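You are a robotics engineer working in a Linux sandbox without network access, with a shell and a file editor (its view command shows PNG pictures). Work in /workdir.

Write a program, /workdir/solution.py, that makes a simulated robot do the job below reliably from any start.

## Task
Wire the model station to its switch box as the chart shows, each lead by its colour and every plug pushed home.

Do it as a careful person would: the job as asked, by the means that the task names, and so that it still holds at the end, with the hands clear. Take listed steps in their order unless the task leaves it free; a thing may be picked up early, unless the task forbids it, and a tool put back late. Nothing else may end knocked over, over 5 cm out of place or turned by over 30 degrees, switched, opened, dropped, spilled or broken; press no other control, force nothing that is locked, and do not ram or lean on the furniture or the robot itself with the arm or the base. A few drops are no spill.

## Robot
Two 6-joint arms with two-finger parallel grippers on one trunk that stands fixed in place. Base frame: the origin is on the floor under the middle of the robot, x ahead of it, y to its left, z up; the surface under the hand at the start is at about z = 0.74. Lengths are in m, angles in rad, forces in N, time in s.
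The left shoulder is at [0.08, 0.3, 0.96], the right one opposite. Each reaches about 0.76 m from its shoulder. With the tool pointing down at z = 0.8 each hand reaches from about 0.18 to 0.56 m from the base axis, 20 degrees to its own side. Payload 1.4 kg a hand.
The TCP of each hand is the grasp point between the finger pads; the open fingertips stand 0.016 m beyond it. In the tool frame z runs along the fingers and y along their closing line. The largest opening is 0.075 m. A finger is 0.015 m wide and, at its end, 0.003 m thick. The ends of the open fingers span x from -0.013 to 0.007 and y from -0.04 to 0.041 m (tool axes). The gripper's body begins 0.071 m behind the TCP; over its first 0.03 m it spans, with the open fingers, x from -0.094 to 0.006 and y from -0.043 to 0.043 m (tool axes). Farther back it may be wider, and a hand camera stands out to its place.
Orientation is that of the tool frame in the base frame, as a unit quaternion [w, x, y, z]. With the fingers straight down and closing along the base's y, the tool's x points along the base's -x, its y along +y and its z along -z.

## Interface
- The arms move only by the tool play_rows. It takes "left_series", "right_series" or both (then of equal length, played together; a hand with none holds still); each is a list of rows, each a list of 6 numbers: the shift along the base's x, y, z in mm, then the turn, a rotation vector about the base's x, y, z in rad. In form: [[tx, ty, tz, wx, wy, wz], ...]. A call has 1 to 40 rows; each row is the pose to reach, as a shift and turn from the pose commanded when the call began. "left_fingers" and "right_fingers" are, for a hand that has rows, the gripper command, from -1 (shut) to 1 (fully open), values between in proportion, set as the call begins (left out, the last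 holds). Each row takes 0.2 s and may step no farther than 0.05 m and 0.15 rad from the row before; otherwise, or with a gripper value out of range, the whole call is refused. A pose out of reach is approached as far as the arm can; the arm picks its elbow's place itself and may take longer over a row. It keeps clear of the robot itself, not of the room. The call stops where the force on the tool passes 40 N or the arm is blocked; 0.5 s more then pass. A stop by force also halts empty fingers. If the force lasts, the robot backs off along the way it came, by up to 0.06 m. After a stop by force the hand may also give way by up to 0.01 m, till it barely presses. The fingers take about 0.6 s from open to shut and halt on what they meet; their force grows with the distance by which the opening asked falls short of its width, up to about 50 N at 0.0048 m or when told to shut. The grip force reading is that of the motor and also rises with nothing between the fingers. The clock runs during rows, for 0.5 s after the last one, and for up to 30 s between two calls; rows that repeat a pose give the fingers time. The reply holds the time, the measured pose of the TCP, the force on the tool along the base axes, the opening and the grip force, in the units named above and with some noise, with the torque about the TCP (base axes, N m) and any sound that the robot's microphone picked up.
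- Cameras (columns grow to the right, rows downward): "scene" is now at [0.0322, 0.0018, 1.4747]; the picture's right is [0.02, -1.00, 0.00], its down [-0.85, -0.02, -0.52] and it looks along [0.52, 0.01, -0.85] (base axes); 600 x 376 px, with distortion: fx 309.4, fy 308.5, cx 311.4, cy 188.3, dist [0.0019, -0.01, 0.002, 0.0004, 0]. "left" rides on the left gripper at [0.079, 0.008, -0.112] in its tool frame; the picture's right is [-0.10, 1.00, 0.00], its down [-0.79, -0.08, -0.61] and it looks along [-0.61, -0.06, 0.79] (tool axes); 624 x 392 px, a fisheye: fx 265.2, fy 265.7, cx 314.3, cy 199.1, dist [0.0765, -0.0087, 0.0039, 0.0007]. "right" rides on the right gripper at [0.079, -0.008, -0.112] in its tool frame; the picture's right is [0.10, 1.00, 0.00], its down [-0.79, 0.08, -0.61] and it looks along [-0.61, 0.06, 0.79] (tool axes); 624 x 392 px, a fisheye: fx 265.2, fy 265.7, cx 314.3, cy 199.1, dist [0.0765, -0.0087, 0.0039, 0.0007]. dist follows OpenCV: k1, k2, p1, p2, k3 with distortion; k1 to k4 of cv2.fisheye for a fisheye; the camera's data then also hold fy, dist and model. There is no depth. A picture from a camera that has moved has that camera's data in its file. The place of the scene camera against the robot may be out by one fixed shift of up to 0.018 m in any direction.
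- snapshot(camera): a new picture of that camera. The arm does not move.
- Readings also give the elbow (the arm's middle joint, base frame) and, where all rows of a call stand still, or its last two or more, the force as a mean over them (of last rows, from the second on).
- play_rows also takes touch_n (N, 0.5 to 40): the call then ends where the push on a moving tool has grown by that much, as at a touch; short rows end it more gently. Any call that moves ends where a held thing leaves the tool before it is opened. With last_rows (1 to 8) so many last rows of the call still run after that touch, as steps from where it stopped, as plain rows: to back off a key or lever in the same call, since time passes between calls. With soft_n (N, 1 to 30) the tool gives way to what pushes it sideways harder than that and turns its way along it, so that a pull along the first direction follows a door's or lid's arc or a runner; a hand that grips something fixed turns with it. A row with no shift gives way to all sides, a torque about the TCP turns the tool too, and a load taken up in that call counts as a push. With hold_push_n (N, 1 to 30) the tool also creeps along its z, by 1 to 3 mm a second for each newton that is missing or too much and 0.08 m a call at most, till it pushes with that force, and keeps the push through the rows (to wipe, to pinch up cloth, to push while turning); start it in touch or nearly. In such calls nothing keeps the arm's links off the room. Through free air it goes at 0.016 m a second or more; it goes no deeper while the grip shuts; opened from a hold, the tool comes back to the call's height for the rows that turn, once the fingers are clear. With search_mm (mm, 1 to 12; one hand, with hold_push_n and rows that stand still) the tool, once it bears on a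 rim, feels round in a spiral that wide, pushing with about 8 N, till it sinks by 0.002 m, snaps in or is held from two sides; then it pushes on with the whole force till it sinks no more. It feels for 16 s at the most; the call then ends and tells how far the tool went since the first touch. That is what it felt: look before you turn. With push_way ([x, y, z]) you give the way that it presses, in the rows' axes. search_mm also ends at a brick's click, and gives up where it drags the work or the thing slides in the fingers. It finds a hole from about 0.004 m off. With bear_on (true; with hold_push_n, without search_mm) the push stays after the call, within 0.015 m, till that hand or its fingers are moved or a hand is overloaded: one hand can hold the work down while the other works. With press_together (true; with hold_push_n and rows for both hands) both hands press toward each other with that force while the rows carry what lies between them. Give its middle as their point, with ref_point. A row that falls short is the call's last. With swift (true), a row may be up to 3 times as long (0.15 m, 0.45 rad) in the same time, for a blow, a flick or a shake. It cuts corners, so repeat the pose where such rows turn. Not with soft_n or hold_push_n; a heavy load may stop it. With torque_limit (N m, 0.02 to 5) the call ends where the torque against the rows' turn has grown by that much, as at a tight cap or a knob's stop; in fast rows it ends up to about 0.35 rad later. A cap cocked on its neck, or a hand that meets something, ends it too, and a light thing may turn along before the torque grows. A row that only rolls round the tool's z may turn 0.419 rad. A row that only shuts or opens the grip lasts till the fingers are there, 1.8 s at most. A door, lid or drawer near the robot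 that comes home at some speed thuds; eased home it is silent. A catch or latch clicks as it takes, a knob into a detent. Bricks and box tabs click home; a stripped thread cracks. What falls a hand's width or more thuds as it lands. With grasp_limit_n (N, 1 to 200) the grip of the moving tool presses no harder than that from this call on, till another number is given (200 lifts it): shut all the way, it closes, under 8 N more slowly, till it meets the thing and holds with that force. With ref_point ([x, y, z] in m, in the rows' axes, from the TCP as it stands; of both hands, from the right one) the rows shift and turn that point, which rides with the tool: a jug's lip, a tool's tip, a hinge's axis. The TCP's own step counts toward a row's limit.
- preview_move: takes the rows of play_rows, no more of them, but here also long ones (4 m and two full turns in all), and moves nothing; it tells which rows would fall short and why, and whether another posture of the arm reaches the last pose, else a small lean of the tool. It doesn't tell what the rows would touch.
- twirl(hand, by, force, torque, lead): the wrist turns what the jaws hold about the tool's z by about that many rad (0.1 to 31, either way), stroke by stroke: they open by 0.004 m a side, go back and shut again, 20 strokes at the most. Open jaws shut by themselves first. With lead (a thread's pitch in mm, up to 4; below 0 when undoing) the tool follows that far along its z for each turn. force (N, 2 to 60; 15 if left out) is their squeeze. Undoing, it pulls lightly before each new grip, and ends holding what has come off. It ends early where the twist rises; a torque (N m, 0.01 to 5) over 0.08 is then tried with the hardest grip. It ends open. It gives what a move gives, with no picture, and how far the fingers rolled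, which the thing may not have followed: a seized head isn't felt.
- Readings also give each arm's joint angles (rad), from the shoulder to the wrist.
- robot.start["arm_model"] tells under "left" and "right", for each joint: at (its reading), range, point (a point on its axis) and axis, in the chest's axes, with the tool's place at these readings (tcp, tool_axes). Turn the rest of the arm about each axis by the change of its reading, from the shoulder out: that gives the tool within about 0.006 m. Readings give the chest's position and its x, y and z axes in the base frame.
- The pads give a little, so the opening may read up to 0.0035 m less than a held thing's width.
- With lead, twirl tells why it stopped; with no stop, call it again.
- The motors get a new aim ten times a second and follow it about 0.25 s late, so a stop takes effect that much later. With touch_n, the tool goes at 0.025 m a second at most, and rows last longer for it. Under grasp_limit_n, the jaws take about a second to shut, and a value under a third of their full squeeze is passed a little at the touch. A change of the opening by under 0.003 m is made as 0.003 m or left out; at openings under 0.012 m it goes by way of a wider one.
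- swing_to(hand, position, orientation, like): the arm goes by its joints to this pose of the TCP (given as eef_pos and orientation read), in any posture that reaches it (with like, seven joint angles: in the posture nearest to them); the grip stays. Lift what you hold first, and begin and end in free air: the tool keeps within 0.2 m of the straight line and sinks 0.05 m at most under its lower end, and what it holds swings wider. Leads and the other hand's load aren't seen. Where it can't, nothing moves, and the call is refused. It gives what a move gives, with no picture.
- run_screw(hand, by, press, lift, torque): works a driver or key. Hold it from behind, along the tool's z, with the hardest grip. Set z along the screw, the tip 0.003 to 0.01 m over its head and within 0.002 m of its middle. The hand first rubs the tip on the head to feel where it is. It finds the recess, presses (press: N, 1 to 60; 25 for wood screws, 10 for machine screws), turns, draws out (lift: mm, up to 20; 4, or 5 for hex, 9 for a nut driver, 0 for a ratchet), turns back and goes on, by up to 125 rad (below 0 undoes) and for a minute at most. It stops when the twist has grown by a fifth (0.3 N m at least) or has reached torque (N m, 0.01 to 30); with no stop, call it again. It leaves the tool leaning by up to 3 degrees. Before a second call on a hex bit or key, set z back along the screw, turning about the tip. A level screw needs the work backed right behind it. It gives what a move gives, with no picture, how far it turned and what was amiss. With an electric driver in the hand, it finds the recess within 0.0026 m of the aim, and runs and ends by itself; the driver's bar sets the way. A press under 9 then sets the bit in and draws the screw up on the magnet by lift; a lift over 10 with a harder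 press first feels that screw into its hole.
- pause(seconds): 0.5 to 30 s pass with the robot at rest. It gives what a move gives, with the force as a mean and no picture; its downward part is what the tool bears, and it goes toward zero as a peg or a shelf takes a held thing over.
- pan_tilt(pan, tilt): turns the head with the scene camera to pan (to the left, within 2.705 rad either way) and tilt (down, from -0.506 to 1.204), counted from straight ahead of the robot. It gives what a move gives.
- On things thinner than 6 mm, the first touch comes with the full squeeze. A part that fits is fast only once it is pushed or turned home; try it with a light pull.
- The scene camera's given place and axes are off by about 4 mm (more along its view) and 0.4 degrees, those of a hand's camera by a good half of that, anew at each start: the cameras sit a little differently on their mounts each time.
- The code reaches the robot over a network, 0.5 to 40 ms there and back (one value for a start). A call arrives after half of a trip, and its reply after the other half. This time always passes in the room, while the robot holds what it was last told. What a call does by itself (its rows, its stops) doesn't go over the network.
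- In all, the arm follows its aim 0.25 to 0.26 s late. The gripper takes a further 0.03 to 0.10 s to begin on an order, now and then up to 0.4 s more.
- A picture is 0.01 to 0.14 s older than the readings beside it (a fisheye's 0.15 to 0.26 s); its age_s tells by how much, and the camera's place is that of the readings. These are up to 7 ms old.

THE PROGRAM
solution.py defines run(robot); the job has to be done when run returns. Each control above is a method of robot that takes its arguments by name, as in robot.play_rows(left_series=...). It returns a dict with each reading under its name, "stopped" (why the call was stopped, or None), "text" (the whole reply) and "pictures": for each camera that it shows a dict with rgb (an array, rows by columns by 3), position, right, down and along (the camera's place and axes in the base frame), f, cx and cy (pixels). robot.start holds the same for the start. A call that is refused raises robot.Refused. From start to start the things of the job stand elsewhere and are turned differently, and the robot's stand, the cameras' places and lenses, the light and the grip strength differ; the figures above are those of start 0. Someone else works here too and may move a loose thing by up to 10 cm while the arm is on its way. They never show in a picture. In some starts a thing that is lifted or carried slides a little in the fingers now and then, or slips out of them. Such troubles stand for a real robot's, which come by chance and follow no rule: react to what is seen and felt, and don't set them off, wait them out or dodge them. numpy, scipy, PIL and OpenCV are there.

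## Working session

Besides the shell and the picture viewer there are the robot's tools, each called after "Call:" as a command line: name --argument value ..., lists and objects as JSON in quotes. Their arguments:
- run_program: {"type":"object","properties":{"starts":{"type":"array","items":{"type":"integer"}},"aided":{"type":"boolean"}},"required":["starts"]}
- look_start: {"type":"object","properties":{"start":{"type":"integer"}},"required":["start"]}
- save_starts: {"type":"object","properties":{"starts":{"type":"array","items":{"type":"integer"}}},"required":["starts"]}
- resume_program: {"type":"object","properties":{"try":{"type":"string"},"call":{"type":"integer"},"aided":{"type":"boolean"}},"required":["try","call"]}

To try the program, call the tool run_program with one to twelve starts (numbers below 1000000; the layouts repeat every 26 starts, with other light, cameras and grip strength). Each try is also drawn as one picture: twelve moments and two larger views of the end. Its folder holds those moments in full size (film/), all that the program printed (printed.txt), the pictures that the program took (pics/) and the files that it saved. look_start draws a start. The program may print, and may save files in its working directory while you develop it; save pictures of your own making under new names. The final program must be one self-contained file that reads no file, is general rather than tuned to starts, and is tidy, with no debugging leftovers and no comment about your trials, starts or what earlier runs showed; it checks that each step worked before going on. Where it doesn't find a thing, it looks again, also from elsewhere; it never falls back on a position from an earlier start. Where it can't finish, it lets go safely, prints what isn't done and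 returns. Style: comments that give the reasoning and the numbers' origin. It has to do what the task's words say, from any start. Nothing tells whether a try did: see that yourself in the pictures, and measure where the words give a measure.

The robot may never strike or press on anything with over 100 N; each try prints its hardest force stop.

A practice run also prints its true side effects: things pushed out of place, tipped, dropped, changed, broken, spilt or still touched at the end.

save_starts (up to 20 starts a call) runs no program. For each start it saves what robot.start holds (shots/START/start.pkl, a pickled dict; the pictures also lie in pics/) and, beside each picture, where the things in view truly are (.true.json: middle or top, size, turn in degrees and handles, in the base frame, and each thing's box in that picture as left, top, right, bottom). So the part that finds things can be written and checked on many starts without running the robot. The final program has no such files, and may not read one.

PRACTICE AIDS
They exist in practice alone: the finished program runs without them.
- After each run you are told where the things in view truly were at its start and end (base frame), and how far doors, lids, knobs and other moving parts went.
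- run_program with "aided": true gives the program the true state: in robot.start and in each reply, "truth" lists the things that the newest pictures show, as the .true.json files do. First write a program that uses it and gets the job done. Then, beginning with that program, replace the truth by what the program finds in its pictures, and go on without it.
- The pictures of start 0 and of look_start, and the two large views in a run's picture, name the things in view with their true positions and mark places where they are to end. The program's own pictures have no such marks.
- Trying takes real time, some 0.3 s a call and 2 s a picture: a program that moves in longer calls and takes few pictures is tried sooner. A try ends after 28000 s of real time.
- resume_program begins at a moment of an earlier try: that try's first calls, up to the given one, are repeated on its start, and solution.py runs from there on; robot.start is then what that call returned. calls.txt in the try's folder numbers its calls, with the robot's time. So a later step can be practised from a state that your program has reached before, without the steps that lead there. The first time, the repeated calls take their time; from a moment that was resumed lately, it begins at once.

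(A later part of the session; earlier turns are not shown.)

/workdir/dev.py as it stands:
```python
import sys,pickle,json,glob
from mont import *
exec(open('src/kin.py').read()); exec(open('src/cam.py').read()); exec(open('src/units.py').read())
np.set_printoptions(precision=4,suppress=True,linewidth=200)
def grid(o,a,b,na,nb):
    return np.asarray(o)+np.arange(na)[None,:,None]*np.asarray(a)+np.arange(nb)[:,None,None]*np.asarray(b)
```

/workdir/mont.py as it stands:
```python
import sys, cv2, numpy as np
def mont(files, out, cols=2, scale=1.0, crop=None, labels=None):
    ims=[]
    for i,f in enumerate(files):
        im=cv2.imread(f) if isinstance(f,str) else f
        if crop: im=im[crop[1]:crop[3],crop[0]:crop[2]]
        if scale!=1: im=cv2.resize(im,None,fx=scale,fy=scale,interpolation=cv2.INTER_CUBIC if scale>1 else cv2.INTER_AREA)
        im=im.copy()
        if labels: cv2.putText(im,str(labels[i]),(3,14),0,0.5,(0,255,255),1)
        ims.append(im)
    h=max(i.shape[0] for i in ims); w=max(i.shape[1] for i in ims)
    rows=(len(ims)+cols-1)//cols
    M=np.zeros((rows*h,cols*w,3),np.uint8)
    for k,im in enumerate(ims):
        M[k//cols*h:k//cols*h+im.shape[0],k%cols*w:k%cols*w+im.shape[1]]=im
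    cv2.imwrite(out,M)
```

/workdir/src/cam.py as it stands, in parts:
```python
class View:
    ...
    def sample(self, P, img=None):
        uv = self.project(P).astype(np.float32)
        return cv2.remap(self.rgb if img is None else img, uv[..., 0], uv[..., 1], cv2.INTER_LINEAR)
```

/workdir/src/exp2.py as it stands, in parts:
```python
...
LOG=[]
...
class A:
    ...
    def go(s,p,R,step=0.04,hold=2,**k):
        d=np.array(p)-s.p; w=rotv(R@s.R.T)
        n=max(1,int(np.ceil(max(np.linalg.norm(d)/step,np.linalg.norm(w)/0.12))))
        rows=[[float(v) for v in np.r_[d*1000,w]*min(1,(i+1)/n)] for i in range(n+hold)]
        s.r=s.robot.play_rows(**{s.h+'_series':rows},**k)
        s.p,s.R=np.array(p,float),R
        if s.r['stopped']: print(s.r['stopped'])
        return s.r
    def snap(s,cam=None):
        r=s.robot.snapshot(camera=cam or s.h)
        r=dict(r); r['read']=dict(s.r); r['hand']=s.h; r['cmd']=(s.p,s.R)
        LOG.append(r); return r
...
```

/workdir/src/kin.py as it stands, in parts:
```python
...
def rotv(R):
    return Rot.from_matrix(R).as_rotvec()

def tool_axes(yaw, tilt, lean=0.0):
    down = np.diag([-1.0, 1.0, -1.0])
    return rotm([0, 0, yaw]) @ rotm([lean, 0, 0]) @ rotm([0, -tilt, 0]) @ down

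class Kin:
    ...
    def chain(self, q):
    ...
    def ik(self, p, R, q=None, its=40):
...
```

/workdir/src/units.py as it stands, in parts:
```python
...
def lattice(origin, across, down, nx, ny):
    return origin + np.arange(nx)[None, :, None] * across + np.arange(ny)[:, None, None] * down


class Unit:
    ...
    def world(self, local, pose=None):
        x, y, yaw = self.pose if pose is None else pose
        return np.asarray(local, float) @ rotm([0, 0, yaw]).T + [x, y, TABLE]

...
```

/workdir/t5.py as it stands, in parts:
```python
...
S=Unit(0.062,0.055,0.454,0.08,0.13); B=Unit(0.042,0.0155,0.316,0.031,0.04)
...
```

```bash
cd /workdir; cat > t7.py <<'E'
from t6 import *
out=pickle.load(open('cal.pkl','rb'))
def torques(K,q):
    p,R,pts,axs=K.chain(q)
    cs=[(1,1.0,(pts[1]+pts[2])/2),(2,0.9,(pts[2]+pts[3])/2),(3,0.4,(pts[3]+pts[4])/2),(4,0.4,pts[5]),(5,0.7,p-0.12*R[:,2])]
    t=np.zeros(6)
    for l,m,c in cs:
        t[:l+1]+=(np.cross(c-pts[:l+1],[0,0,-9.8*m])*axs[:l+1]).sum(1)
    return t,p,R,pts,axs
for mode in ('const','grav','grav+sign','grav+sign+dir'):
  print(mode)
  for s,(sp,D,st) in out.items():
    S.pose=sp.copy(); B.pose=np.r_[S.world([-0.106,0,0])[:2],0]
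    Ks={h:Kin(st['arm_model'][h],np.array(st['chest position'])) for h in ('left','right')}
    rows=[];ys=[];Ws=[]; last={}
    for d in D:
        nb=sum(m[0] for m in d['M'])
        q=np.array(d['read'][d['hand']+'_joint angles'])[Kin.J]
        dq=np.sign(q-last.get(d['hand'],q)); last[d['hand']]=q
        if nb<4 or len(d['M'])-nb<5: continue
        t,p,R,pts,axs=torques(Ks[d['hand']],q)
        J=np.vstack([np.cross(axs,d['p0']-pts).T,axs.T])
        A=[J*0.03,np.block([[R*0.002,np.zeros((3,3))],[np.zeros((3,3)),R*0.004]])]
        if 'grav' in mode: A.append(J*t*np.array([0,.004,.004,.02,.02,.02]))
        if 'sign' in mode: A.append(J*np.tanh(t/0.1)*0.005)
        if 'dir' in mode: A.append(J*dq*0.005)
        A=np.hstack(A); Z=np.zeros_like(A)
        r=d['p0']-np.r_[sp[:2],0.74]
        C=np.zeros((6,3)); C[0,0]=C[1,1]=0.015; C[:3,2]=np.cross(UP,r)*0.01; C[5,2]=0.01
        rows.append(np.hstack([C,A,Z] if d['hand']=='left' else [C,Z,A])); ys.append(d['e'])
    w=np.tile([1/.0007]*3+[1/.003]*3,len(rows))
    A=np.vstack(rows)*w[:,None]; y=np.concatenate(ys)*w
    x=np.linalg.solve(A.T@A+np.eye(A.shape[1]),A.T@y)
    r=((A@x-y)/w).reshape(-1,6)
    n=(len(x)-3)//2
    print(s,len(rows),(r.std(0)*[1e3,1e3,1e3,57,57,57]).round(2),'rig',(x[:3]*[15,15,.57]).round(1))
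    if mode in('grav',):
        for o in (3,3+n): print('    off',np.degrees(x[o:o+6]*.03).round(1),'cam',(x[o+6:o+9]*2).round(1),'c',(x[o+12:o+18]*np.array([0,.004,.004,.02,.02,.02])).round(4))
E
python3 t7.py
```

```text
const
4 27 [0.81 0.85 1.1  0.07 0.19 0.12] rig [ 7.8 -0.7 -0.4]
1 25 [0.71 0.8  1.32 0.12 0.28 0.16] rig [9.9 2.5 0.7]
9 19 [0.56 0.86 1.05 0.06 0.15 0.09] rig [-12.4  19.5   0.6]
3 22 [0.89 0.82 1.2  0.07 0.28 0.11] rig [ 11.2 -19.6  -1.5]
grav
4 27 [0.76 0.8  0.96 0.09 0.13 0.12] rig [ 9.7 -0.3 -0.3]
    off [-0.6 -0.8  1.1 -1.4 -0.5  1.6] cam [-3.6  1.4  3.8] c [ 0.      0.0017 -0.0029  0.0098  0.0126  0.    ]
    off [ 1.  -0.8 -0.  -1.6  2.1  0.3] cam [ 1.  -1.  -1.3] c [ 0.      0.0019 -0.0002  0.0091  0.0074  0.0002]
1 25 [0.73 0.69 1.12 0.12 0.21 0.16] rig [12.3  2.8  0.8]
    off [ 1.1 -0.6  0.6  0.5  1.4  1.8] cam [ 2.3 -1.6 -1.9] c [ 0.      0.0018 -0.0001  0.0034  0.0036  0.0004]
    off [-1.1 -1.1  0.4  2.9 -0.5 -1.3] cam [ 3.6 -0.6  0.4] c [ 0.      0.0027 -0.0005  0.0234  0.0146 -0.0003]
9 19 [0.58 0.81 0.9  0.06 0.11 0.1 ] rig [-10.6  19.4   0.7]
    off [ 0.7 -0.6 -0.2 -1.3 -0.1  2.8] cam [ 2.9  1.4 -2.2] c [ 0.      0.0015  0.0011  0.0018 -0.0049  0.0004]
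    off [-1.7 -1.   0.2 -0.5 -2.1  2. ] cam [ 0.5 -1.  -1.4] c [ 0.      0.0015  0.0031  0.0042  0.0079 -0.0002]
3 22 [0.89 0.69 0.93 0.1  0.19 0.11] rig [ 13.9 -19.9  -1.6]
    off [-1.9 -1.   0.7  2.9 -0.3  0.5] cam [3.6 0.1 1.9] c [ 0.      0.0033 -0.0011  0.018   0.0077  0.    ]
    off [ 2.6 -1.5  0.9 -2.   2.7  2.3] cam [ 2.9  1.2 -0.5] c [ 0.      0.0021  0.0004  0.0078 -0.002  -0.0003]
grav+sign
4 27 [0.74 0.79 0.96 0.1  0.13 0.12] rig [ 9.7 -0.3 -0.3]
1 25 [0.75 0.69 1.11 0.13 0.2  0.16] rig [12.4  3.   0.8]
9 19 [0.57 0.8  0.9  0.07 0.11 0.09] rig [-10.6  19.5   0.7]
3 22 [0.89 0.68 0.93 0.1  0.18 0.11] rig [ 13.9 -20.   -1.6]
grav+sign+dir
4 27 [0.61 0.65 0.92 0.08 0.12 0.11] rig [ 9.  -0.3 -0.3]
1 25 [0.66 0.5  1.11 0.12 0.17 0.15] rig [11.3  3.4  0.8]
9 19 [0.54 0.56 0.86 0.07 0.09 0.07] rig [-11.1  19.7   0.6]
3 22 [0.89 0.58 0.93 0.1  0.17 0.09] rig [ 13.4 -20.3  -1.6]
```

```bash
cd /workdir
cat > src/exp3.py <<'E'
def run(robot):
    L=A(robot,'left'); Rr=A(robot,'right')
    rad=np.radians
    for a,sg in ((L,1),(Rr,-1)):
        a.go([0.33,0.3*sg,0.95],tool_axes(0,rad(-20)))
    for g in (1,0,-0.7,-1):
        for a in (L,Rr):
            a.go(a.p,a.R,hold=5,**{a.h+'_fingers':g}); a.snap()
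    # side views of the right fingers
    Rr.go([0.36,-0.03,0.80],tool_axes(0,0))
    L.go([0.30,0.12,0.90],tool_axes(rad(-70),rad(25)),left_fingers=1); L.snap()
    L.go([0.36,0.06,0.86],tool_axes(rad(-90),rad(35)),left_fingers=1); L.snap()
    L.go([0.36,0.05,0.84],tool_axes(rad(-90),rad(45)),left_fingers=1); L.snap(); L.snap('right')
    pickle.dump((dict(robot.start),LOG),open('log.pkl','wb'))
E
(cat src/kin.py; sed '/^def run/,$d' src/exp2.py; cat src/exp3.py) > solution.py
```

```text
(no output)
```

Call:
run_program --starts '[21]'

```text
start 21: the program ran to its end; ended at 27 s after 26 calls; force stops 0; side effects: none; picture: runs/006_start21/film.png
truly, at the start (base frame, m): red lead middle [0.43, 0.482, 0.743]; red plug middle [0.369, 0.412, 0.746], turned 148.0 degrees; red plug middle [0.404, 0.393, 0.746], turned 152.0 degrees; yellow lead middle [0.489, 0.489, 0.743]; yellow plug middle [0.461, 0.402, 0.746], turned -15.0 degrees; yellow plug middle [0.5, 0.396, 0.746], turned 17.0 degrees; green lead middle [0.456, 0.396, 0.743]; green plug middle [0.42, 0.311, 0.746], turned 11.0 degrees; green plug middle [0.459, 0.304, 0.746], turned 158.0 degrees; blue lead middle [0.624, 0.515, 0.743]; blue plug middle [0.65, 0.426, 0.746], turned 33.0 degrees; blue plug middle [0.685, 0.446, 0.746], turned 57.0 degrees; orange lead middle [0.419, -0.193, 0.743]; orange plug middle [0.399, -0.104, 0.746], turned 10.0 degrees; orange plug middle [0.439, -0.103, 0.746], turned 5.0 degrees; black lead middle [0.49, -0.259, 0.743]
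truly, at the end (base frame, m): red lead middle [0.43, 0.482, 0.743]; red plug middle [0.369, 0.412, 0.746], turned 148.0 degrees; red plug middle [0.404, 0.393, 0.746], turned 152.0 degrees; yellow plug middle [0.5, 0.396, 0.746], turned 17.0 degrees; green lead middle [0.456, 0.396, 0.743]; green plug middle [0.42, 0.311, 0.746], turned 11.0 degrees; green plug middle [0.459, 0.304, 0.746], turned 158.0 degrees; blue lead middle [0.624, 0.515, 0.743]; blue plug middle [0.65, 0.426, 0.746], turned 33.0 degrees; blue plug middle [0.685, 0.446, 0.746], turned 57.0 degrees; orange lead middle [0.419, -0.193, 0.743]; orange plug middle [0.399, -0.104, 0.746], turned 10.0 degrees; orange plug middle [0.439, -0.103, 0.746], turned 5.0 degrees; black lead middle [0.49, -0.259, 0.743]; black plug middle [0.449, -0.177, 0.746], turned -168.0 degrees; black plug middle [0.487, -0.167, 0.746], turned -172.0 degrees
```

```bash
cd /workdir; cat > t8.py <<'E'
exec(open('dev.py').read())
st,L=pickle.load(open('runs/006_start21/log.pkl','rb'))
def z(i,c,s,g=0.6):
    im=list(L[i]['pictures'].values())[0]['rgb'][c[1]:c[3],c[0]:c[2],::-1]
    im=(255*(im/255.)**g).astype(np.uint8)
    return cv2.resize(im,None,fx=s,fy=s,interpolation=cv2.INTER_CUBIC)
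print([l['read'][l['hand']+'_finger_gap'] for l in L])
mont([z(0,(215,140,415,250),3),z(4,(265,145,365,200),6),z(6,(265,145,365,200),6),z(8,(160,40,460,205),2),z(9,(160,60,460,225),2),z(10,(160,100,460,265),2)],'v/a.png',2)
E
python3 t8.py
```

```text
[0.0751, 0.0751, 0.0381, 0.0381, 0.0111, 0.0111, 0.0, 0.0, 0.0751, 0.0751, 0.0751, 0.0751]
```

View /workdir/v/a.png

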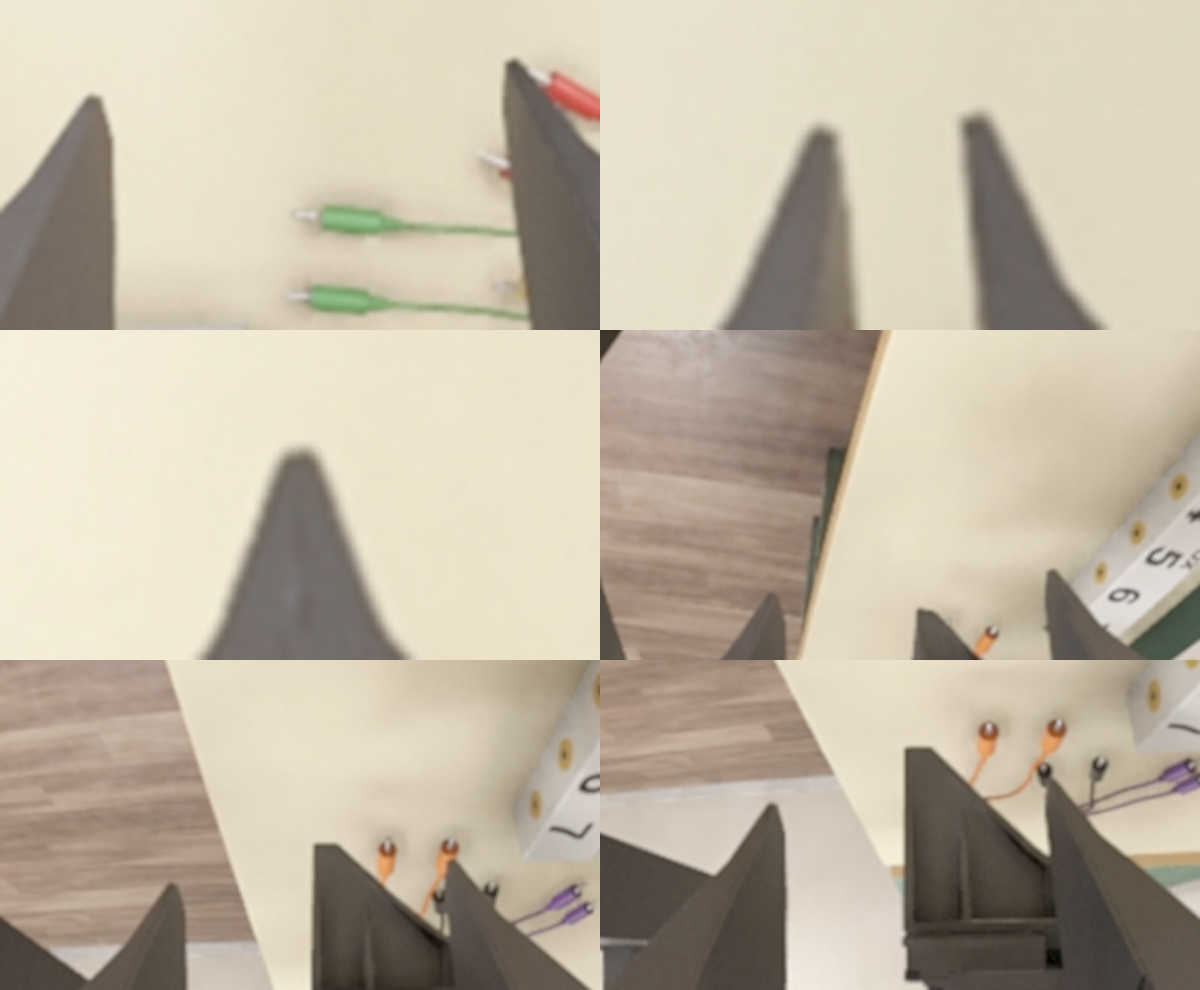

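```bash
cd /workdir; cat > t9.py <<'E'
exec(open('dev.py').read())
st,L=pickle.load(open('runs/006_start21/log.pkl','rb'))
def pose(r,h):
    w,x,y,z=r[h+'_orientation']
    return np.array(r[h+'_eef_pos'],float),Rot.from_quat([x,y,z,w]).as_matrix()
p,R=pose(L[10]['read'],'right')
v=View(L[10]['pictures']['left'])
G=lattice(np.array([0.04,0.0,-0.11]),np.array([-.00025,0,0]),np.array([0,0,.00025]),560,600)@R.T+p
a=(255*(v.sample(G)/255.)**.6).astype(np.uint8)[...,::-1].copy()
for i in range(0,600,40): a[i,::4]=(0,0,255); a[::4,min(i,559)]=(0,0,255)
# own finger projected on its inner plane
ims=[a]
v=View(L[0]['pictures']['left']); p,R=pose(L[0]['read'],'left')
print(R.T@(v.p-p), R.T@v.R)
G=lattice(np.array([0.04,-0.0375,-0.11]),np.array([-.00025,0,0]),np.array([0,0,.00025]),560,600)@R.T+p
a=(255*(v.sample(G)/255.)**.6).astype(np.uint8)[...,::-1].copy()
for i in range(0,600,40): a[i,::4]=(0,0,255); a[::4,min(i,559)]=(0,0,255)
mont(ims+[a],'v/a.png',2)
E
python3 t9.py
```

```text
[ 0.0791  0.007  -0.1129] [[-0.097  -0.7879 -0.6081]
 [ 0.9953 -0.0766 -0.0596]
 [ 0.0004 -0.611   0.7916]]
```

View /workdir/v/a.png

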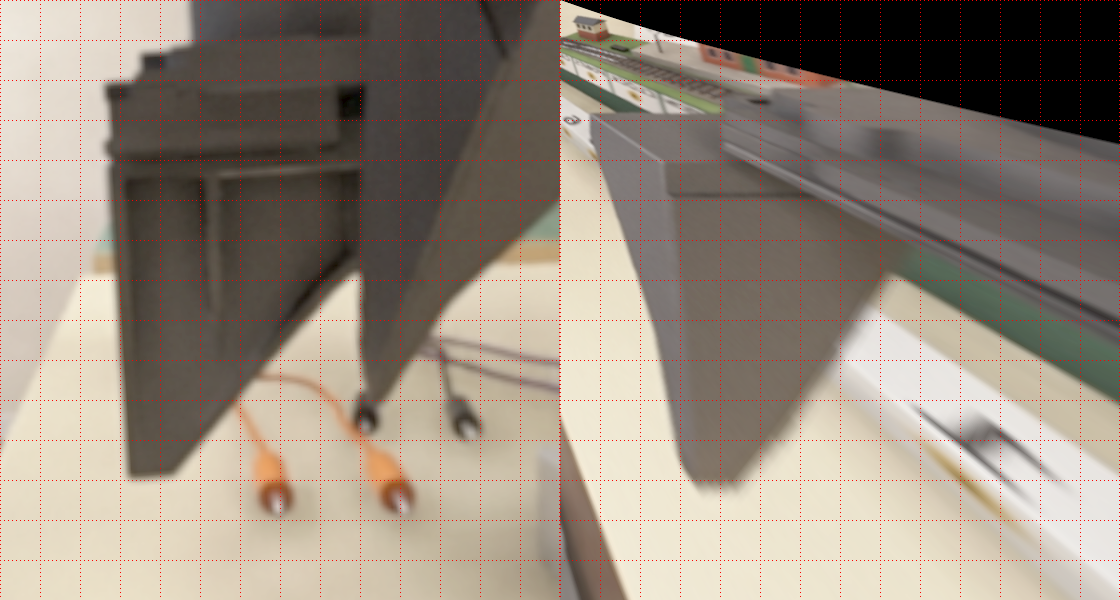

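```bash
cd /workdir
cat > src/exp4.py <<'E'
def show(a,tag):
    pp,RR=pose(a.r,a.h)
    print(tag,'t',a.r['time_s'],'p',np.round(pp*1000,1),'err',np.round((pp-a.p)*1000,1),np.round(np.degrees(rotv(RR@a.R.T)),1),'F',a.r[a.h+'_force'],a.r['stopped'])
def run(robot):
    L=A(robot,'left'); rad=np.radians
    R=tool_axes(0,rad(35)); p=np.array([0.36,0.0,0.80])
    L.go([0.33,0.2,0.9],R,left_fingers=-0.7); L.go(p,R); show(L,'arrive')
    for ax in (2,1):
        for d in (1,1,1,1,-1,-1,-1,-1,-1,-1,1,1):
            q=L.p.copy(); q[ax]+=d*0.001; L.go(q,R,hold=0); show(L,f'ax{ax} {d}')
    for k in range(3):
        L.go(p+np.random.uniform(-.02,.02,3),R); L.go(p,R); show(L,'back')
        rows=[[float(v) for v in np.r_[np.array([1,1,1])*a*(-1)**i,np.array([1,1,1])*a*0.004*(-1)**i]] for i,a in enumerate([6,6,5,4,3,2,1,0,0])]
        L.r=robot.play_rows(left_series=rows); show(L,'dither')
    L.go([0.36,0,0.775],R); show(L,'above')
    L.go([0.36,0,0.74],R,step=0.003,hold=0,touch_n=3); show(L,'touch'); print([l for l in L.r['text'].split('\n') if not l.startswith(('left_','right_','chest','head'))], [k for k in L.r if not k.startswith(('left_','right_'))])
    L.p,L.R=pose(L.r,'left'); L.snap()
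    L.go(L.p,L.R); show(L,'hold')
    for i in range(6):
        L.go(L.p-[0,0,0.002],L.R); show(L,'down2')
    for i in range(9):
        L.go(L.p+[0,0,0.002],L.R); show(L,'up2')
    pickle.dump((dict(robot.start),LOG),open('log.pkl','wb'))
E
(cat src/kin.py; sed '/^def run/,$d' src/exp2.py; cat src/exp4.py) > solution.py
```

```text
(no output)
```

Call:
run_program --starts '[21]'

```text
start 21: the program ran to its end; ended at 55 s after 54 calls; force stops 0; side effects: none; picture: runs/007_start21/film.png
truly, at the start (base frame, m): red lead middle [0.43, 0.482, 0.743]; red plug middle [0.369, 0.412, 0.746], turned 148.0 degrees; red plug middle [0.404, 0.393, 0.746], turned 152.0 degrees; yellow lead middle [0.489, 0.489, 0.743]; yellow plug middle [0.461, 0.402, 0.746], turned -15.0 degrees; yellow plug middle [0.5, 0.396, 0.746], turned 17.0 degrees; green lead middle [0.456, 0.396, 0.743]; green plug middle [0.42, 0.311, 0.746], turned 11.0 degrees; green plug middle [0.459, 0.304, 0.746], turned 158.0 degrees; blue lead middle [0.624, 0.515, 0.743]; blue plug middle [0.65, 0.426, 0.746], turned 33.0 degrees; blue plug middle [0.685, 0.446, 0.746], turned 57.0 degrees; orange lead middle [0.419, -0.193, 0.743]; orange plug middle [0.399, -0.104, 0.746], turned 10.0 degrees; orange plug middle [0.439, -0.103, 0.746], turned 5.0 degrees; black lead middle [0.49, -0.259, 0.743]
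truly, at the end (base frame, m): red lead middle [0.43, 0.482, 0.743]; yellow lead middle [0.489, 0.489, 0.743]; yellow plug middle [0.461, 0.402, 0.746], turned -15.0 degrees; yellow plug middle [0.5, 0.396, 0.746], turned 17.0 degrees; green lead middle [0.456, 0.396, 0.743]; green plug middle [0.42, 0.311, 0.746], turned 11.0 degrees; green plug middle [0.459, 0.304, 0.746], turned 158.0 degrees; blue lead middle [0.624, 0.515, 0.743]; blue plug middle [0.65, 0.426, 0.746], turned 33.0 degrees; blue plug middle [0.685, 0.446, 0.746], turned 57.0 degrees; orange lead middle [0.419, -0.193, 0.743]; orange plug middle [0.399, -0.104, 0.746], turned 10.0 degrees; orange plug middle [0.439, -0.103, 0.746], turned 5.0 degrees; black lead middle [0.49, -0.259, 0.743]; black plug middle [0.449, -0.177, 0.746], turned -168.0 degrees; black plug middle [0.487, -0.167, 0.746], turned -172.0 degrees
, -2.3, 1.4] None
stopped in row 2 (left hand): the force on the tool changed by as much as was asked; the commanded pose now lies on the row's line, as far along as the tool got
touch t 37.6 p [3.601e+02 2.000e-01 7.767e+02] err [ 0.1  0.2 36.7] [-0.1  0.1  0.2] F [1.0, -3.2, -0.9] stopped in row 2 (left hand): the force on the tool changed by as much as was asked; the commanded pose now lies on the row's line, as far along as the tool got
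['time_s: 37.6', "left joints allow a turn about the tool's z of: [2.967, -1.222]", "stopped in row 2 (left hand): the force on the tool changed by as much as was asked; the commanded pose now lies on the row's line, as far along as the tool got"] ['stopped', 'text', 'time_s', "left joints allow a turn about the tool's z of", 'chest position', 'chest axes', 'head pan, tilt', 'stopped in row 2 (left hand)', 'pictures']
hold t 38.7 p [359.8   0.  776.5] err [-0.3 -0.2 -0.2] [ 0.   0.  -0.1] F [0.7, -0.6, 0.0] None
down2 t 39.8 p [3.594e+02 7.000e-01 7.755e+02] err [-0.7  0.5  0.8] [0. 0. 0.] F [-0.2, -0.4, -0.2] None
down2 t 40.9 p [ 3.604e+02 -5.000e-01  7.758e+02] err [ 0.3 -0.7  3.1] [-0.1 -0.3 -0. ] F [0.4, 0.3, 0.9] None
down2 t 42.0 p [ 3.603e+02 -5.000e-01  7.741e+02] err [ 0.2 -0.7  3.4] [-0.2 -0.3 -0.1] F [0.0, -0.5, 1.0] None
down2 t 43.1 p [360.6  -1.1 772.8] err [ 0.5 -1.3  4.1] [-0.3 -0.3 -0.1] F [0.1, 0.1, 0.9] None
down2 t 44.3 p [ 3.602e+02 -7.000e-01  7.699e+02] err [ 0.1 -0.9  3.2] [-0.1 -0.1 -0. ] F [0.0, 0.3, 0.5] None
down2 t 45.4 p [360.5  -1.2 768.7] err [ 0.4 -1.4  4. ] [-0.2 -0.3 -0.1] F [0.4, -0.3, 1.2] None
up2 t 46.5 p [360.8  -0.9 768.8] err [ 0.7 -1.1  2.1] [-0.2 -0.3 -0.1] F [-0.4, 0.3, 0.4] None
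up2 t 47.6 p [ 3.601e+02 -2.000e-01  7.685e+02] err [ 0.  -0.4 -0.2] [-0.1 -0.1 -0.1] F [0.2, -0.5, -0.3] None
up2 t 48.7 p [3.593e+02 5.000e-01 7.685e+02] err [-0.8  0.3 -2.2] [ 0.   0.  -0.1] F [-0.2, -0.3, -0.6] None
up2 t 49.8 p [3.590e+02 6.000e-01 7.707e+02] err [-1.1  0.4 -2. ] [ 0.2  0.  -0.2] F [0.2, -0.6, -0.8] None
up2 t 50.9 p [358.1   1.2 771.5] err [-2.   1.  -3.2] [ 0.3  0.2 -0.1] F [0.0, -0.4, -2.1] None
up2 t 52.1 p [358.    1.1 774.3] err [-2.1  0.9 -2.4] [ 0.3  0.1 -0. ] F [-0.8, 0.2, -1.2] None
up2 t 53.2 p [358.2   1.6 775.5] err [-1.9  1.4 -3.2] [ 0.4  0.2 -0.1] F [-0.3, 0.2, -1.9] None
up2 t 54.3 p [358.4   1.  777. ] err [-1.7  0.8 -3.7] [ 0.3  0.2 -0.1] F [-0.7, -0.7, -1.5] None
up2 t 55.4 p [358.2   1.6 779.1] err [-1.9  1.4 -3.6] [ 0.3  0.2 -0.1] F [-0.4, -0.2, -0.8] None
```

```bash
cd /workdir; head -32 runs/007_start21/printed.txt | sed 's/ p \[[^]]*\]//' | cut -c1-110
```

```text
arrive t 4.9 err [-0.4  2.5  2.1] [-0.3 -0.  -0.2] F [-0.8, 2.8, -0.5] None
ax2 1 t 5.6 err [0.1 1.2 2.4] [-0.4 -0.  -0.2] F [-0.2, 3.3, -0.5] None
ax2 1 t 6.3 err [0.  1.5 1.4] [-0.3 -0.  -0.2] F [-0.5, 3.0, 0.3] None
ax2 1 t 7.0 err [-0.2  1.   1.4] [-0.2  0.1 -0.2] F [0.4, 0.7, 0.0] None
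ax2 1 t 7.7 err [-0.4  1.2  0.2] [-0.3  0.1 -0.3] F [0.5, 1.3, 0.2] None
ax2 -1 t 8.4 err [-0.4  1.2  1. ] [-0.3  0.1 -0.3] F [0.4, 1.8, 1.2] None
ax2 -1 t 9.1 err [-1.1  0.8  0.4] [-0.   0.2 -0.3] F [-1.5, 2.0, -0.3] None
ax2 -1 t 9.8 err [-0.6  1.9  0.8] [-0.   0.3 -0.3] F [0.4, 0.8, 3.6] None
ax2 -1 t 10.6 err [-1.3  0.6  0.7] [-0.   0.3 -0.3] F [2.4, -3.3, -1.4] None
ax2 -1 t 11.3 err [-1.1 -0.   1.4] [-0.   0.3 -0.3] F [-0.3, 1.1, 0.3] None
ax2 -1 t 12.0 err [-0.9 -0.2  1.5] [-0.   0.3 -0.3] F [-0.4, 1.0, 0.9] None
ax2 1 t 12.7 err [-1.  -0.3  0.8] [-0.   0.3 -0.3] F [0.3, -1.0, -0.2] None
ax2 1 t 13.4 err [-0.9 -0.2 -0.3] [-0.   0.3 -0.3] F [1.1, -0.1, 0.2] None
ax1 1 t 14.1 err [-1.4 -0.3 -0.8] [-0.   0.3 -0.3] F [2.2, -1.9, -0.3] None
ax1 1 t 14.8 err [-0.3  0.3 -1.2] [0.  0.3 0. ] F [3.5, -6.3, -2.4] None
ax1 1 t 15.6 err [-1.4 -0.9 -1.8] [ 0.   0.4 -0.1] F [1.5, -1.7, -1.5] None
ax1 1 t 16.3 err [-1.2 -0.7 -2.2] [ 0.   0.3 -0.1] F [0.5, -0.8, -0.4] None
ax1 -1 t 17.0 err [-1.6 -0.1 -2.3] [ 0.   0.4 -0.1] F [0.6, -0.8, -1.4] None
ax1 -1 t 17.7 err [-1.9 -0.2 -2.2] [ 0.1  0.4 -0.2] F [0.5, 0.1, -1.1] None
ax1 -1 t 18.4 err [-1.4  1.1 -2.1] [ 0.   0.3 -0.1] F [-1.2, -0.2, -0.2] None
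ax1 -1 t 19.1 err [-1.6  0.4 -0.8] [-0.   0.2 -0.3] F [1.4, -0.3, -0.7] None
ax1 -1 t 19.8 err [-1.2  0.8 -0.7] [-0.1  0.2 -0.3] F [-1.6, 4.7, -0.4] None
ax1 -1 t 20.5 err [-0.3 -0.2  0.2] [-0.3  0.1 -0.3] F [-0.3, 2.7, -0.4] None
ax1 1 t 21.2 err [-0.7 -1.   0.2] [-0.3  0.1 -0.2] F [0.6, 0.5, -0.3] None
ax1 1 t 22.0 err [-0.2 -1.2  0.4] [-0.2  0.1 -0.2] F [0.3, -0.6, 0.1] None
back t 24.2 err [-0.6  0.5  3.1] [-0.1 -0.3  0.1] F [-0.4, 0.7, 0.4] None
dither t 26.5 err [-0.6 -0.   1.3] [0.  0.1 0. ] F [-0.1, -1.2, -0.4] None
back t 28.7 err [-1.6  0.4  0.6] [0.1 0.3 0. ] F [-1.6, 0.9, -0.1] None
dither t 31.0 err [ 0.5  0.1 -0.6] [ 0.   0.1 -0.1] F [0.9, -0.5, 0.6] None
back t 33.3 err [ 0.1 -0.2 -2.4] [ 0.3  0.2 -0.1] F [0.1, 0.5, -0.2] None
dither t 35.6 err [-1.6  0.9 -2. ] [ 0.4  0.4 -0. ] F [0.1, -0.2, -0.6] None
above t 36.7 err [-0.5 -0.9  3. ] [-0.1 -0.  -0. ] F [2.5, -2.3, 1.4] None
```

```bash
cd /workdir
cat > src/exp5.py <<'E'
def show(a,tag):
    pp,RR=pose(a.r,a.h)
    LOG.append((tag,dict(a.r),a.p,a.R))
    print(tag,'t',a.r['time_s'],'p',np.round(pp*1000,1).tolist(),'err',np.round((pp-a.p)*1000,1).tolist(),np.round(np.degrees(rotv(RR@a.R.T)),1),'F',a.r[a.h+'_force'],a.r[a.h+'_ft_torque'],a.r['stopped'])
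def run(robot):
    L=A(robot,'left'); rad=np.radians
    R=tool_axes(0,rad(35)); p=np.array([0.44,0.116,0.768])
    L.go([0.36,0.2,0.9],R,left_fingers=-1); L.go(p+[0,0,.03],R); L.go(p,R); show(L,'arrive')
    for i in range(9):
        L.go(L.p+[0.008,0,0],R,step=0.004,hold=3); show(L,'push')
        if L.r['stopped'] or L.r['left_force'][0]<-25: break
    L.go(p,R,step=0.01); show(L,'back')
    L.go(p-[0.03,0,0],R,step=0.01)
    for i in range(5):
        L.go(L.p-[0,0,0.009],R,step=0.004,hold=3); show(L,'down')
    L.go(p,R,step=0.01); show(L,'back')
    for n in (10,20):
        L.r=robot.play_rows(left_series=[[0.]*6]*25,hold_push_n=n,push_way=[1,0,0]); show(L,'holdpush'); print([l for l in L.r['text'].split('\n') if not l.startswith(('left_','right_','chest','head','time','left j'))])
    L.go(L.p,R); show(L,'after')
    pickle.dump((dict(robot.start),LOG),open('log.pkl','wb'))
E
(cat src/kin.py; sed '/^def run/,$d' src/exp2.py; cat src/exp5.py) > solution.py
```

```text
(no output)
```

Call:
run_program --starts '[21]'

```text
start 21: the program ran to its end; ended at 48 s after 23 calls; force stops 0; side effects: none; picture: runs/008_start21/film.png
truly, at the start (base frame, m): red lead middle [0.43, 0.482, 0.743]; red plug middle [0.369, 0.412, 0.746], turned 148.0 degrees; red plug middle [0.404, 0.393, 0.746], turned 152.0 degrees; yellow lead middle [0.489, 0.489, 0.743]; yellow plug middle [0.461, 0.402, 0.746], turned -15.0 degrees; yellow plug middle [0.5, 0.396, 0.746], turned 17.0 degrees; green lead middle [0.456, 0.396, 0.743]; green plug middle [0.42, 0.311, 0.746], turned 11.0 degrees; green plug middle [0.459, 0.304, 0.746], turned 158.0 degrees; blue lead middle [0.624, 0.515, 0.743]; blue plug middle [0.65, 0.426, 0.746], turned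 33.0 degrees; blue plug middle [0.685, 0.446, 0.746], turned 57.0 degrees; orange lead middle [0.419, -0.193, 0.743]; orange plug middle [0.399, -0.104, 0.746], turned 10.0 degrees; orange plug middle [0.439, -0.103, 0.746], turned 5.0 degrees; black lead middle [0.49, -0.259, 0.743]
truly, at the end (base frame, m): red lead middle [0.43, 0.482, 0.743]; red plug middle [0.369, 0.412, 0.746], turned 148.0 degrees; red plug middle [0.404, 0.393, 0.746], turned 152.0 degrees; yellow lead middle [0.489, 0.489, 0.743]; yellow plug middle [0.461, 0.402, 0.746], turned -15.0 degrees; yellow plug middle [0.5, 0.396, 0.746], turned 17.0 degrees; green lead middle [0.456, 0.396, 0.743]; green plug middle [0.42, 0.311, 0.746], turned 11.0 degrees; green plug middle [0.459, 0.304, 0.746], turned 158.0 degrees; blue lead middle [0.624, 0.515, 0.743]; blue plug middle [0.65, 0.426, 0.746], turned 33.0 degrees; blue plug middle [0.685, 0.446, 0.746], turned 57.0 degrees; orange lead middle [0.419, -0.193, 0.743]; orange plug middle [0.399, -0.104, 0.746], turned 10.0 degrees; orange plug middle [0.439, -0.103, 0.746], turned 5.0 degrees; black lead middle [0.49, -0.259, 0.743]
arrive t 5.6 p [439.9, 114.6, 770.2] err [-0.1, -1.4, 2.2] [-0.4  0.1 -0.2] F [-1.0, 0.3, 0.9] [0.0, 0.05, -0.01] None
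push t 7.3 p [446.9, 114.4, 769.1] err [-1.1, -1.6, 1.1] [-0.3 -0.2 -0.1] F [-2.1, 0.0, 1.1] [-0.05, -0.02, 0.0] None
push t 9.0 p [455.1, 113.9, 770.7] err [-0.9, -2.1, 2.7] [-0.1 -0.2 -0. ] F [-2.5, -0.1, -0.1] [-0.02, -0.07, 0.03] None
push t 10.7 p [455.2, 114.5, 770.6] err [-8.8, -1.5, 2.6] [ 0.4  1.2 -0.5] F [-5.9, 1.2, 3.2] [0.06, -0.12, 0.06] None
push t 12.4 p [455.5, 115.0, 770.7] err [-16.5, -1.0, 2.7] [ 0.9  2.8 -0.9] F [-7.7, 1.0, 7.2] [0.02, -0.23, 0.05] None
push t 14.1 p [456.0, 115.6, 770.9] err [-24.0, -0.4, 2.9] [ 1.4  4.5 -1.4] F [-10.6, 0.9, 8.8] [-0.03, -0.21, 0.06] None
push t 15.8 p [456.2, 115.9, 771.0] err [-31.8, -0.1, 3.0] [ 1.7  5.9 -1.7] F [-12.9, 1.4, 12.3] [0.01, -0.25, 0.04] None
push t 17.6 p [456.4, 116.2, 771.0] err [-39.6, 0.2, 3.0] [ 2.2  7.7 -2.1] F [-14.2, 2.7, 13.7] [0.02, -0.33, 0.09] None
push t 19.1 p [456.7, 116.5, 771.2] err [-47.3, 0.5, 3.2] [ 2.2  9.5 -2.5] F [-15.6, 2.0, 14.7] [0.01, -0.3, 0.04] None
push t 20.8 p [456.9, 116.8, 771.5] err [-55.1, 0.8, 3.5] [ 2.6 11.3 -2.9] F [-18.2, 1.4, 16.3] [0.01, -0.38, 0.1] None
back t 23.3 p [439.6, 117.1, 765.6] err [-0.4, 1.1, -2.4] [ 0.3  0.8 -0.3] F [1.9, -1.5, -0.9] [0.05, 0.04, -0.03] None
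down t 26.5 p [410.5, 115.5, 761.2] err [0.5, -0.5, 2.2] [-0.2  0.1 -0.2] F [-1.0, 0.1, 0.1] [0.0, 0.0, -0.01] None
down t 28.2 p [410.6, 115.9, 758.6] err [0.6, -0.1, 8.6] [-0.1 -0.2 -0.1] F [-2.9, 1.7, 5.9] [-0.02, -0.03, 0.03] None
down t 29.9 p [410.9, 116.4, 757.8] err [0.9, 0.4, 16.8] [ 0.3 -0.3 -0. ] F [-6.7, 3.4, 15.8] [-0.04, 0.06, 0.04] None
down t 31.7 p [411.1, 116.4, 757.0] err [1.1, 0.4, 25.0] [ 0.8 -0.6 -0.1] F [-11.6, 4.1, 23.2] [-0.05, 0.12, 0.01] None
down t 33.4 p [410.7, 116.1, 756.2] err [0.7, 0.1, 33.2] [ 1.6 -0.9 -0.4] F [-17.4, 5.4, 33.4] [-0.01, 0.18, 0.08] None
back t 35.5 p [440.4, 114.9, 772.9] err [0.4, -1.1, 4.9] [-0.3 -0.6  0.1] F [-2.4, 1.3, 1.6] [0.02, -0.04, 0.02] None
holdpush t 41.0 p [455.9, 117.5, 769.6] err [15.9, 1.5, 1.6] [ 1.9  6.1 -1.6] F [-12.3, 1.5, 10.6] [-0.03, -0.35, 0.11] None
[]
holdpush t 46.5 p [457.4, 119.4, 771.2] err [17.4, 3.4, 3.2] [ 3.3 17.4 -3.7] F [-21.9, 2.0, 20.6] [-0.06, -0.49, 0.1] None
[]
after t 47.6 p [457.4, 119.4, 771.2] err [17.4, 3.4, 3.2] [ 3.3 17.4 -3.7] F [-20.4, 2.0, 20.5] [0.0, -0.5, 0.11] None
```

```bash
cd /workdir; cat > t10.py <<'E'
exec(open('dev.py').read())
st,L=pickle.load(open('runs/008_start21/log.pkl','rb'))
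K=Kin(st['arm_model']['left'],np.array(st['chest position']))
def pose(r,h):
    w,x,y,z=r[h+'_orientation']
    return np.array(r[h+'_eef_pos'],float),Rot.from_quat([x,y,z,w]).as_matrix()
D=[];T=[]
for tag,r,p,R in L:
    if tag in('holdpush','after'): continue
    q=np.array(r['left_joint angles'])[Kin.J]
    pp,RR,pts,axs=K.chain(q); pr,Rr=pose(r,'left')
    qc,_,_=K.ik(p,R,q)
    J=np.vstack([np.cross(axs,pp-pts).T,axs.T])
    tau=-J.T@np.r_[r['left_force'],r['left_ft_torque']]
    print(tag,((pp-pr)*1000).round(1),(qc-q).round(3),tau.round(2))
    D.append(qc-q);T.append(tau)
D=np.array(D);T=np.array(T)
for j in range(6): print(j,np.polyfit(D[:,j],T[:,j],1))
E
python3 t10.py
```

```text
arrive [0.5 0.1 0.4] [ 0.001  0.007  0.001 -0.005  0.008 -0.   ] [-0.08  0.13 -0.23 -0.19  0.03  0.02]
push [-0.1 -0.4  0.2] [-0.005  0.006 -0.006  0.004  0.001 -0.005] [-0.39  0.14 -0.42 -0.27  0.14 -0.03]
push [ 0.6 -0.4 -0. ] [-0.006  0.006  0.002 -0.005 -0.002 -0.007] [-0.48 -0.38 -0.82 -0.42  0.15 -0.04]
push [ 0.3 -0.1 -0.2] [-0.011  0.018 -0.009 -0.031  0.004 -0.005] [-0.56  0.32 -1.41 -0.95  0.01  0.03]
push [ 0.1  0.1 -0. ] [-0.015  0.027 -0.009 -0.071  0.01  -0.003] [-0.98  1.81 -0.85 -0.89  0.07  0.01]
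push [ 0.3  0.5 -0.2] [-0.018  0.034 -0.01  -0.106  0.016 -0.004] [-1.53  2.01 -1.44 -1.41  0.3  -0.03]
push [ 0.2  0.2 -0.2] [-0.024  0.043 -0.017 -0.133  0.02  -0.006] [-1.78  3.05 -1.44 -1.76  0.29  0.03]
push [ 0.3 -0.2  0.1] [-0.029  0.048 -0.014 -0.173  0.027 -0.005] [-1.45  3.38 -1.72 -2.13  0.12  0.04]
push [0.1 0.2 0.1] [-0.03   0.055 -0.018 -0.203  0.039 -0.005] [-2.03  3.6  -1.87 -2.43  0.38  0.04]
push [ 0.2 -0.   0.4] [-0.033  0.059 -0.015 -0.242  0.049 -0.005] [-2.68  3.96 -2.21 -2.91  0.6  -0.05]
back [ 0.1 -0.5  0.1] [ 0.003 -0.009  0.01  -0.013  0.006  0.005] [-0.25  0.05  0.7   0.4   0.11 -0.01]
down [ 0.7 -0.3  0.3] [ 0.002  0.006  0.006 -0.009  0.007  0.004] [-0.16 -0.14 -0.36 -0.19  0.06  0.01]
down [-0.1 -0.4  0.2] [ 0.     0.029  0.003 -0.028  0.003  0.004] [ 0.09  1.57  0.01 -0.2  -0.21  0.04]
down [ 0.3 -0.2  0.1] [-0.001  0.055  0.004 -0.055 -0.005  0.004] [ 0.    4.38  0.53 -0.31 -0.42  0.1 ]
down [0.2 0.1 0.4] [-0.005  0.084  0.004 -0.084 -0.016  0.008] [-0.68  6.19  0.3  -0.71 -0.36  0.16]
down [0.2 0.3 0.1] [-0.012  0.11   0.003 -0.111 -0.03   0.013] [-1.22  8.78  0.21 -1.14 -0.54  0.21]
back [-0.  -0.   0.2] [-0.003  0.016 -0.005  0.    -0.004 -0.002] [ 0.07  0.16 -0.68 -0.44 -0.11  0.05]
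0 [65.1056 -0.1307]
1 [80.4654 -0.5135]
2 [91.0816 -0.3102]
3 [11.3194 -0.0971]
4 [13.6659 -0.0683]
5 [8.9304 0.0402]
```

```bash
cd /workdir
cat > t11.py <<'E'
exec(open('dev.py').read())
import collections
res=collections.defaultdict(list)
for s in range(26):
    d=pickle.load(open(f'shots/{s}/start.pkl','rb'))
    for c in ('scene','left','right'):
        v=View(d['pictures'][c]); f=v.rgb.astype(float)+1
        for t in json.load(open(f'shots/{s}/pics/000_{c}.true.json'))['things']:
            if 'plug' in t['name'] and 'box' in t:
                l,tp,r,b=t['box']
                if min(l,tp)<8: continue
                big=f[tp-8:b+8,l-8:r+8].reshape(-1,3); tb=np.median(big,0)
                if tb[0]<70 or not 0.55<tb[2]/tb[0]<0.9: continue
                px=f[tp:b,l:r].reshape(-1,3)/tb
                dist=np.linalg.norm(px-1,axis=1) if 'black' in t['name'] else px.std(1)
                k=np.argsort(-dist)[:max(4,len(px)//5)]
                res[t['name'],c=='scene'].append(np.median(px[k],0))
                res['table',c=='scene'].append(np.r_[tb[0]/255,tb[1]/tb[0],tb[2]/tb[0]])
for k in sorted(res):
    a=np.array(res[k]); print(k,len(a),np.percentile(a,5,0).round(2),np.median(a,0).round(2),np.percentile(a,95,0).round(2))
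st,L=pickle.load(open('runs/004_start4/log.pkl','rb')) if 0 else (0,pickle.load(open('runs/004_start4/log.pkl','rb')))
im=L[9]['pictures']['right']['rgb'].astype(float)
tb=np.median(im[100:120,150:200].reshape(-1,3),0); print(tb,im[62,172]/tb,im[62,139]/tb,im[38,277]/tb,im[250,400]/tb, im[170,340]/tb)
E
python3 t11.py
```

```text
('black plug', False) 5 [0.2  0.17 0.13] [0.2  0.19 0.18] [0.29 0.26 0.24]
('black plug', True) 3 [0.21 0.19 0.16] [0.22 0.2  0.16] [0.3  0.27 0.22]
('blue plug', False) 59 [0.3  0.48 0.97] [0.42 0.6  1.1 ] [0.51 0.69 1.29]
('blue plug', True) 46 [0.33 0.49 0.88] [0.43 0.58 1.  ] [0.5  0.68 1.15]
('green plug', False) 91 [nan nan nan] [nan nan nan] [nan nan nan]
('green plug', True) 51 [0.38 0.65 0.42] [0.47 0.72 0.5 ] [0.55 0.82 0.59]
('orange plug', False) 77 [0.95 0.62 0.3 ] [1.07 0.7  0.39] [1.17 0.78 0.49]
('orange plug', True) 49 [1.   0.68 0.38] [1.07 0.72 0.45] [1.16 0.8  0.52]
('red plug', False) 82 [nan nan nan] [nan nan nan] [nan nan nan]
('red plug', True) 50 [0.8  0.27 0.24] [0.85 0.35 0.33] [0.95 0.42 0.41]
('table', False) 400 [0.53 0.84 0.65] [0.72 0.9  0.72] [0.85 0.96 0.82]
('table', True) 249 [0.51 0.84 0.63] [0.73 0.9  0.71] [0.87 0.95 0.8 ]
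('yellow plug', False) 86 [nan nan nan] [nan nan nan] [nan nan nan]
('yellow plug', True) 50 [1.06 0.99 0.49] [1.11 1.04 0.56] [1.23 1.17 0.65]
[95. 79. 54.] [0.7579 0.4557 1.3704] [0.7474 0.5316 1.3519] [0.2316 0.2278 0.2778] [0.2421 0.2405 0.2593] [1.6    1.7848 2.4074]
numpy/_core/fromnumeric.py:3860: RuntimeWarning: Mean of empty slice.
  return _methods._mean(a, axis=axis, dtype=dtype,
numpy/_core/_methods.py:136: RuntimeWarning: invalid value encountered in divide
  ret = um.true_divide(
```

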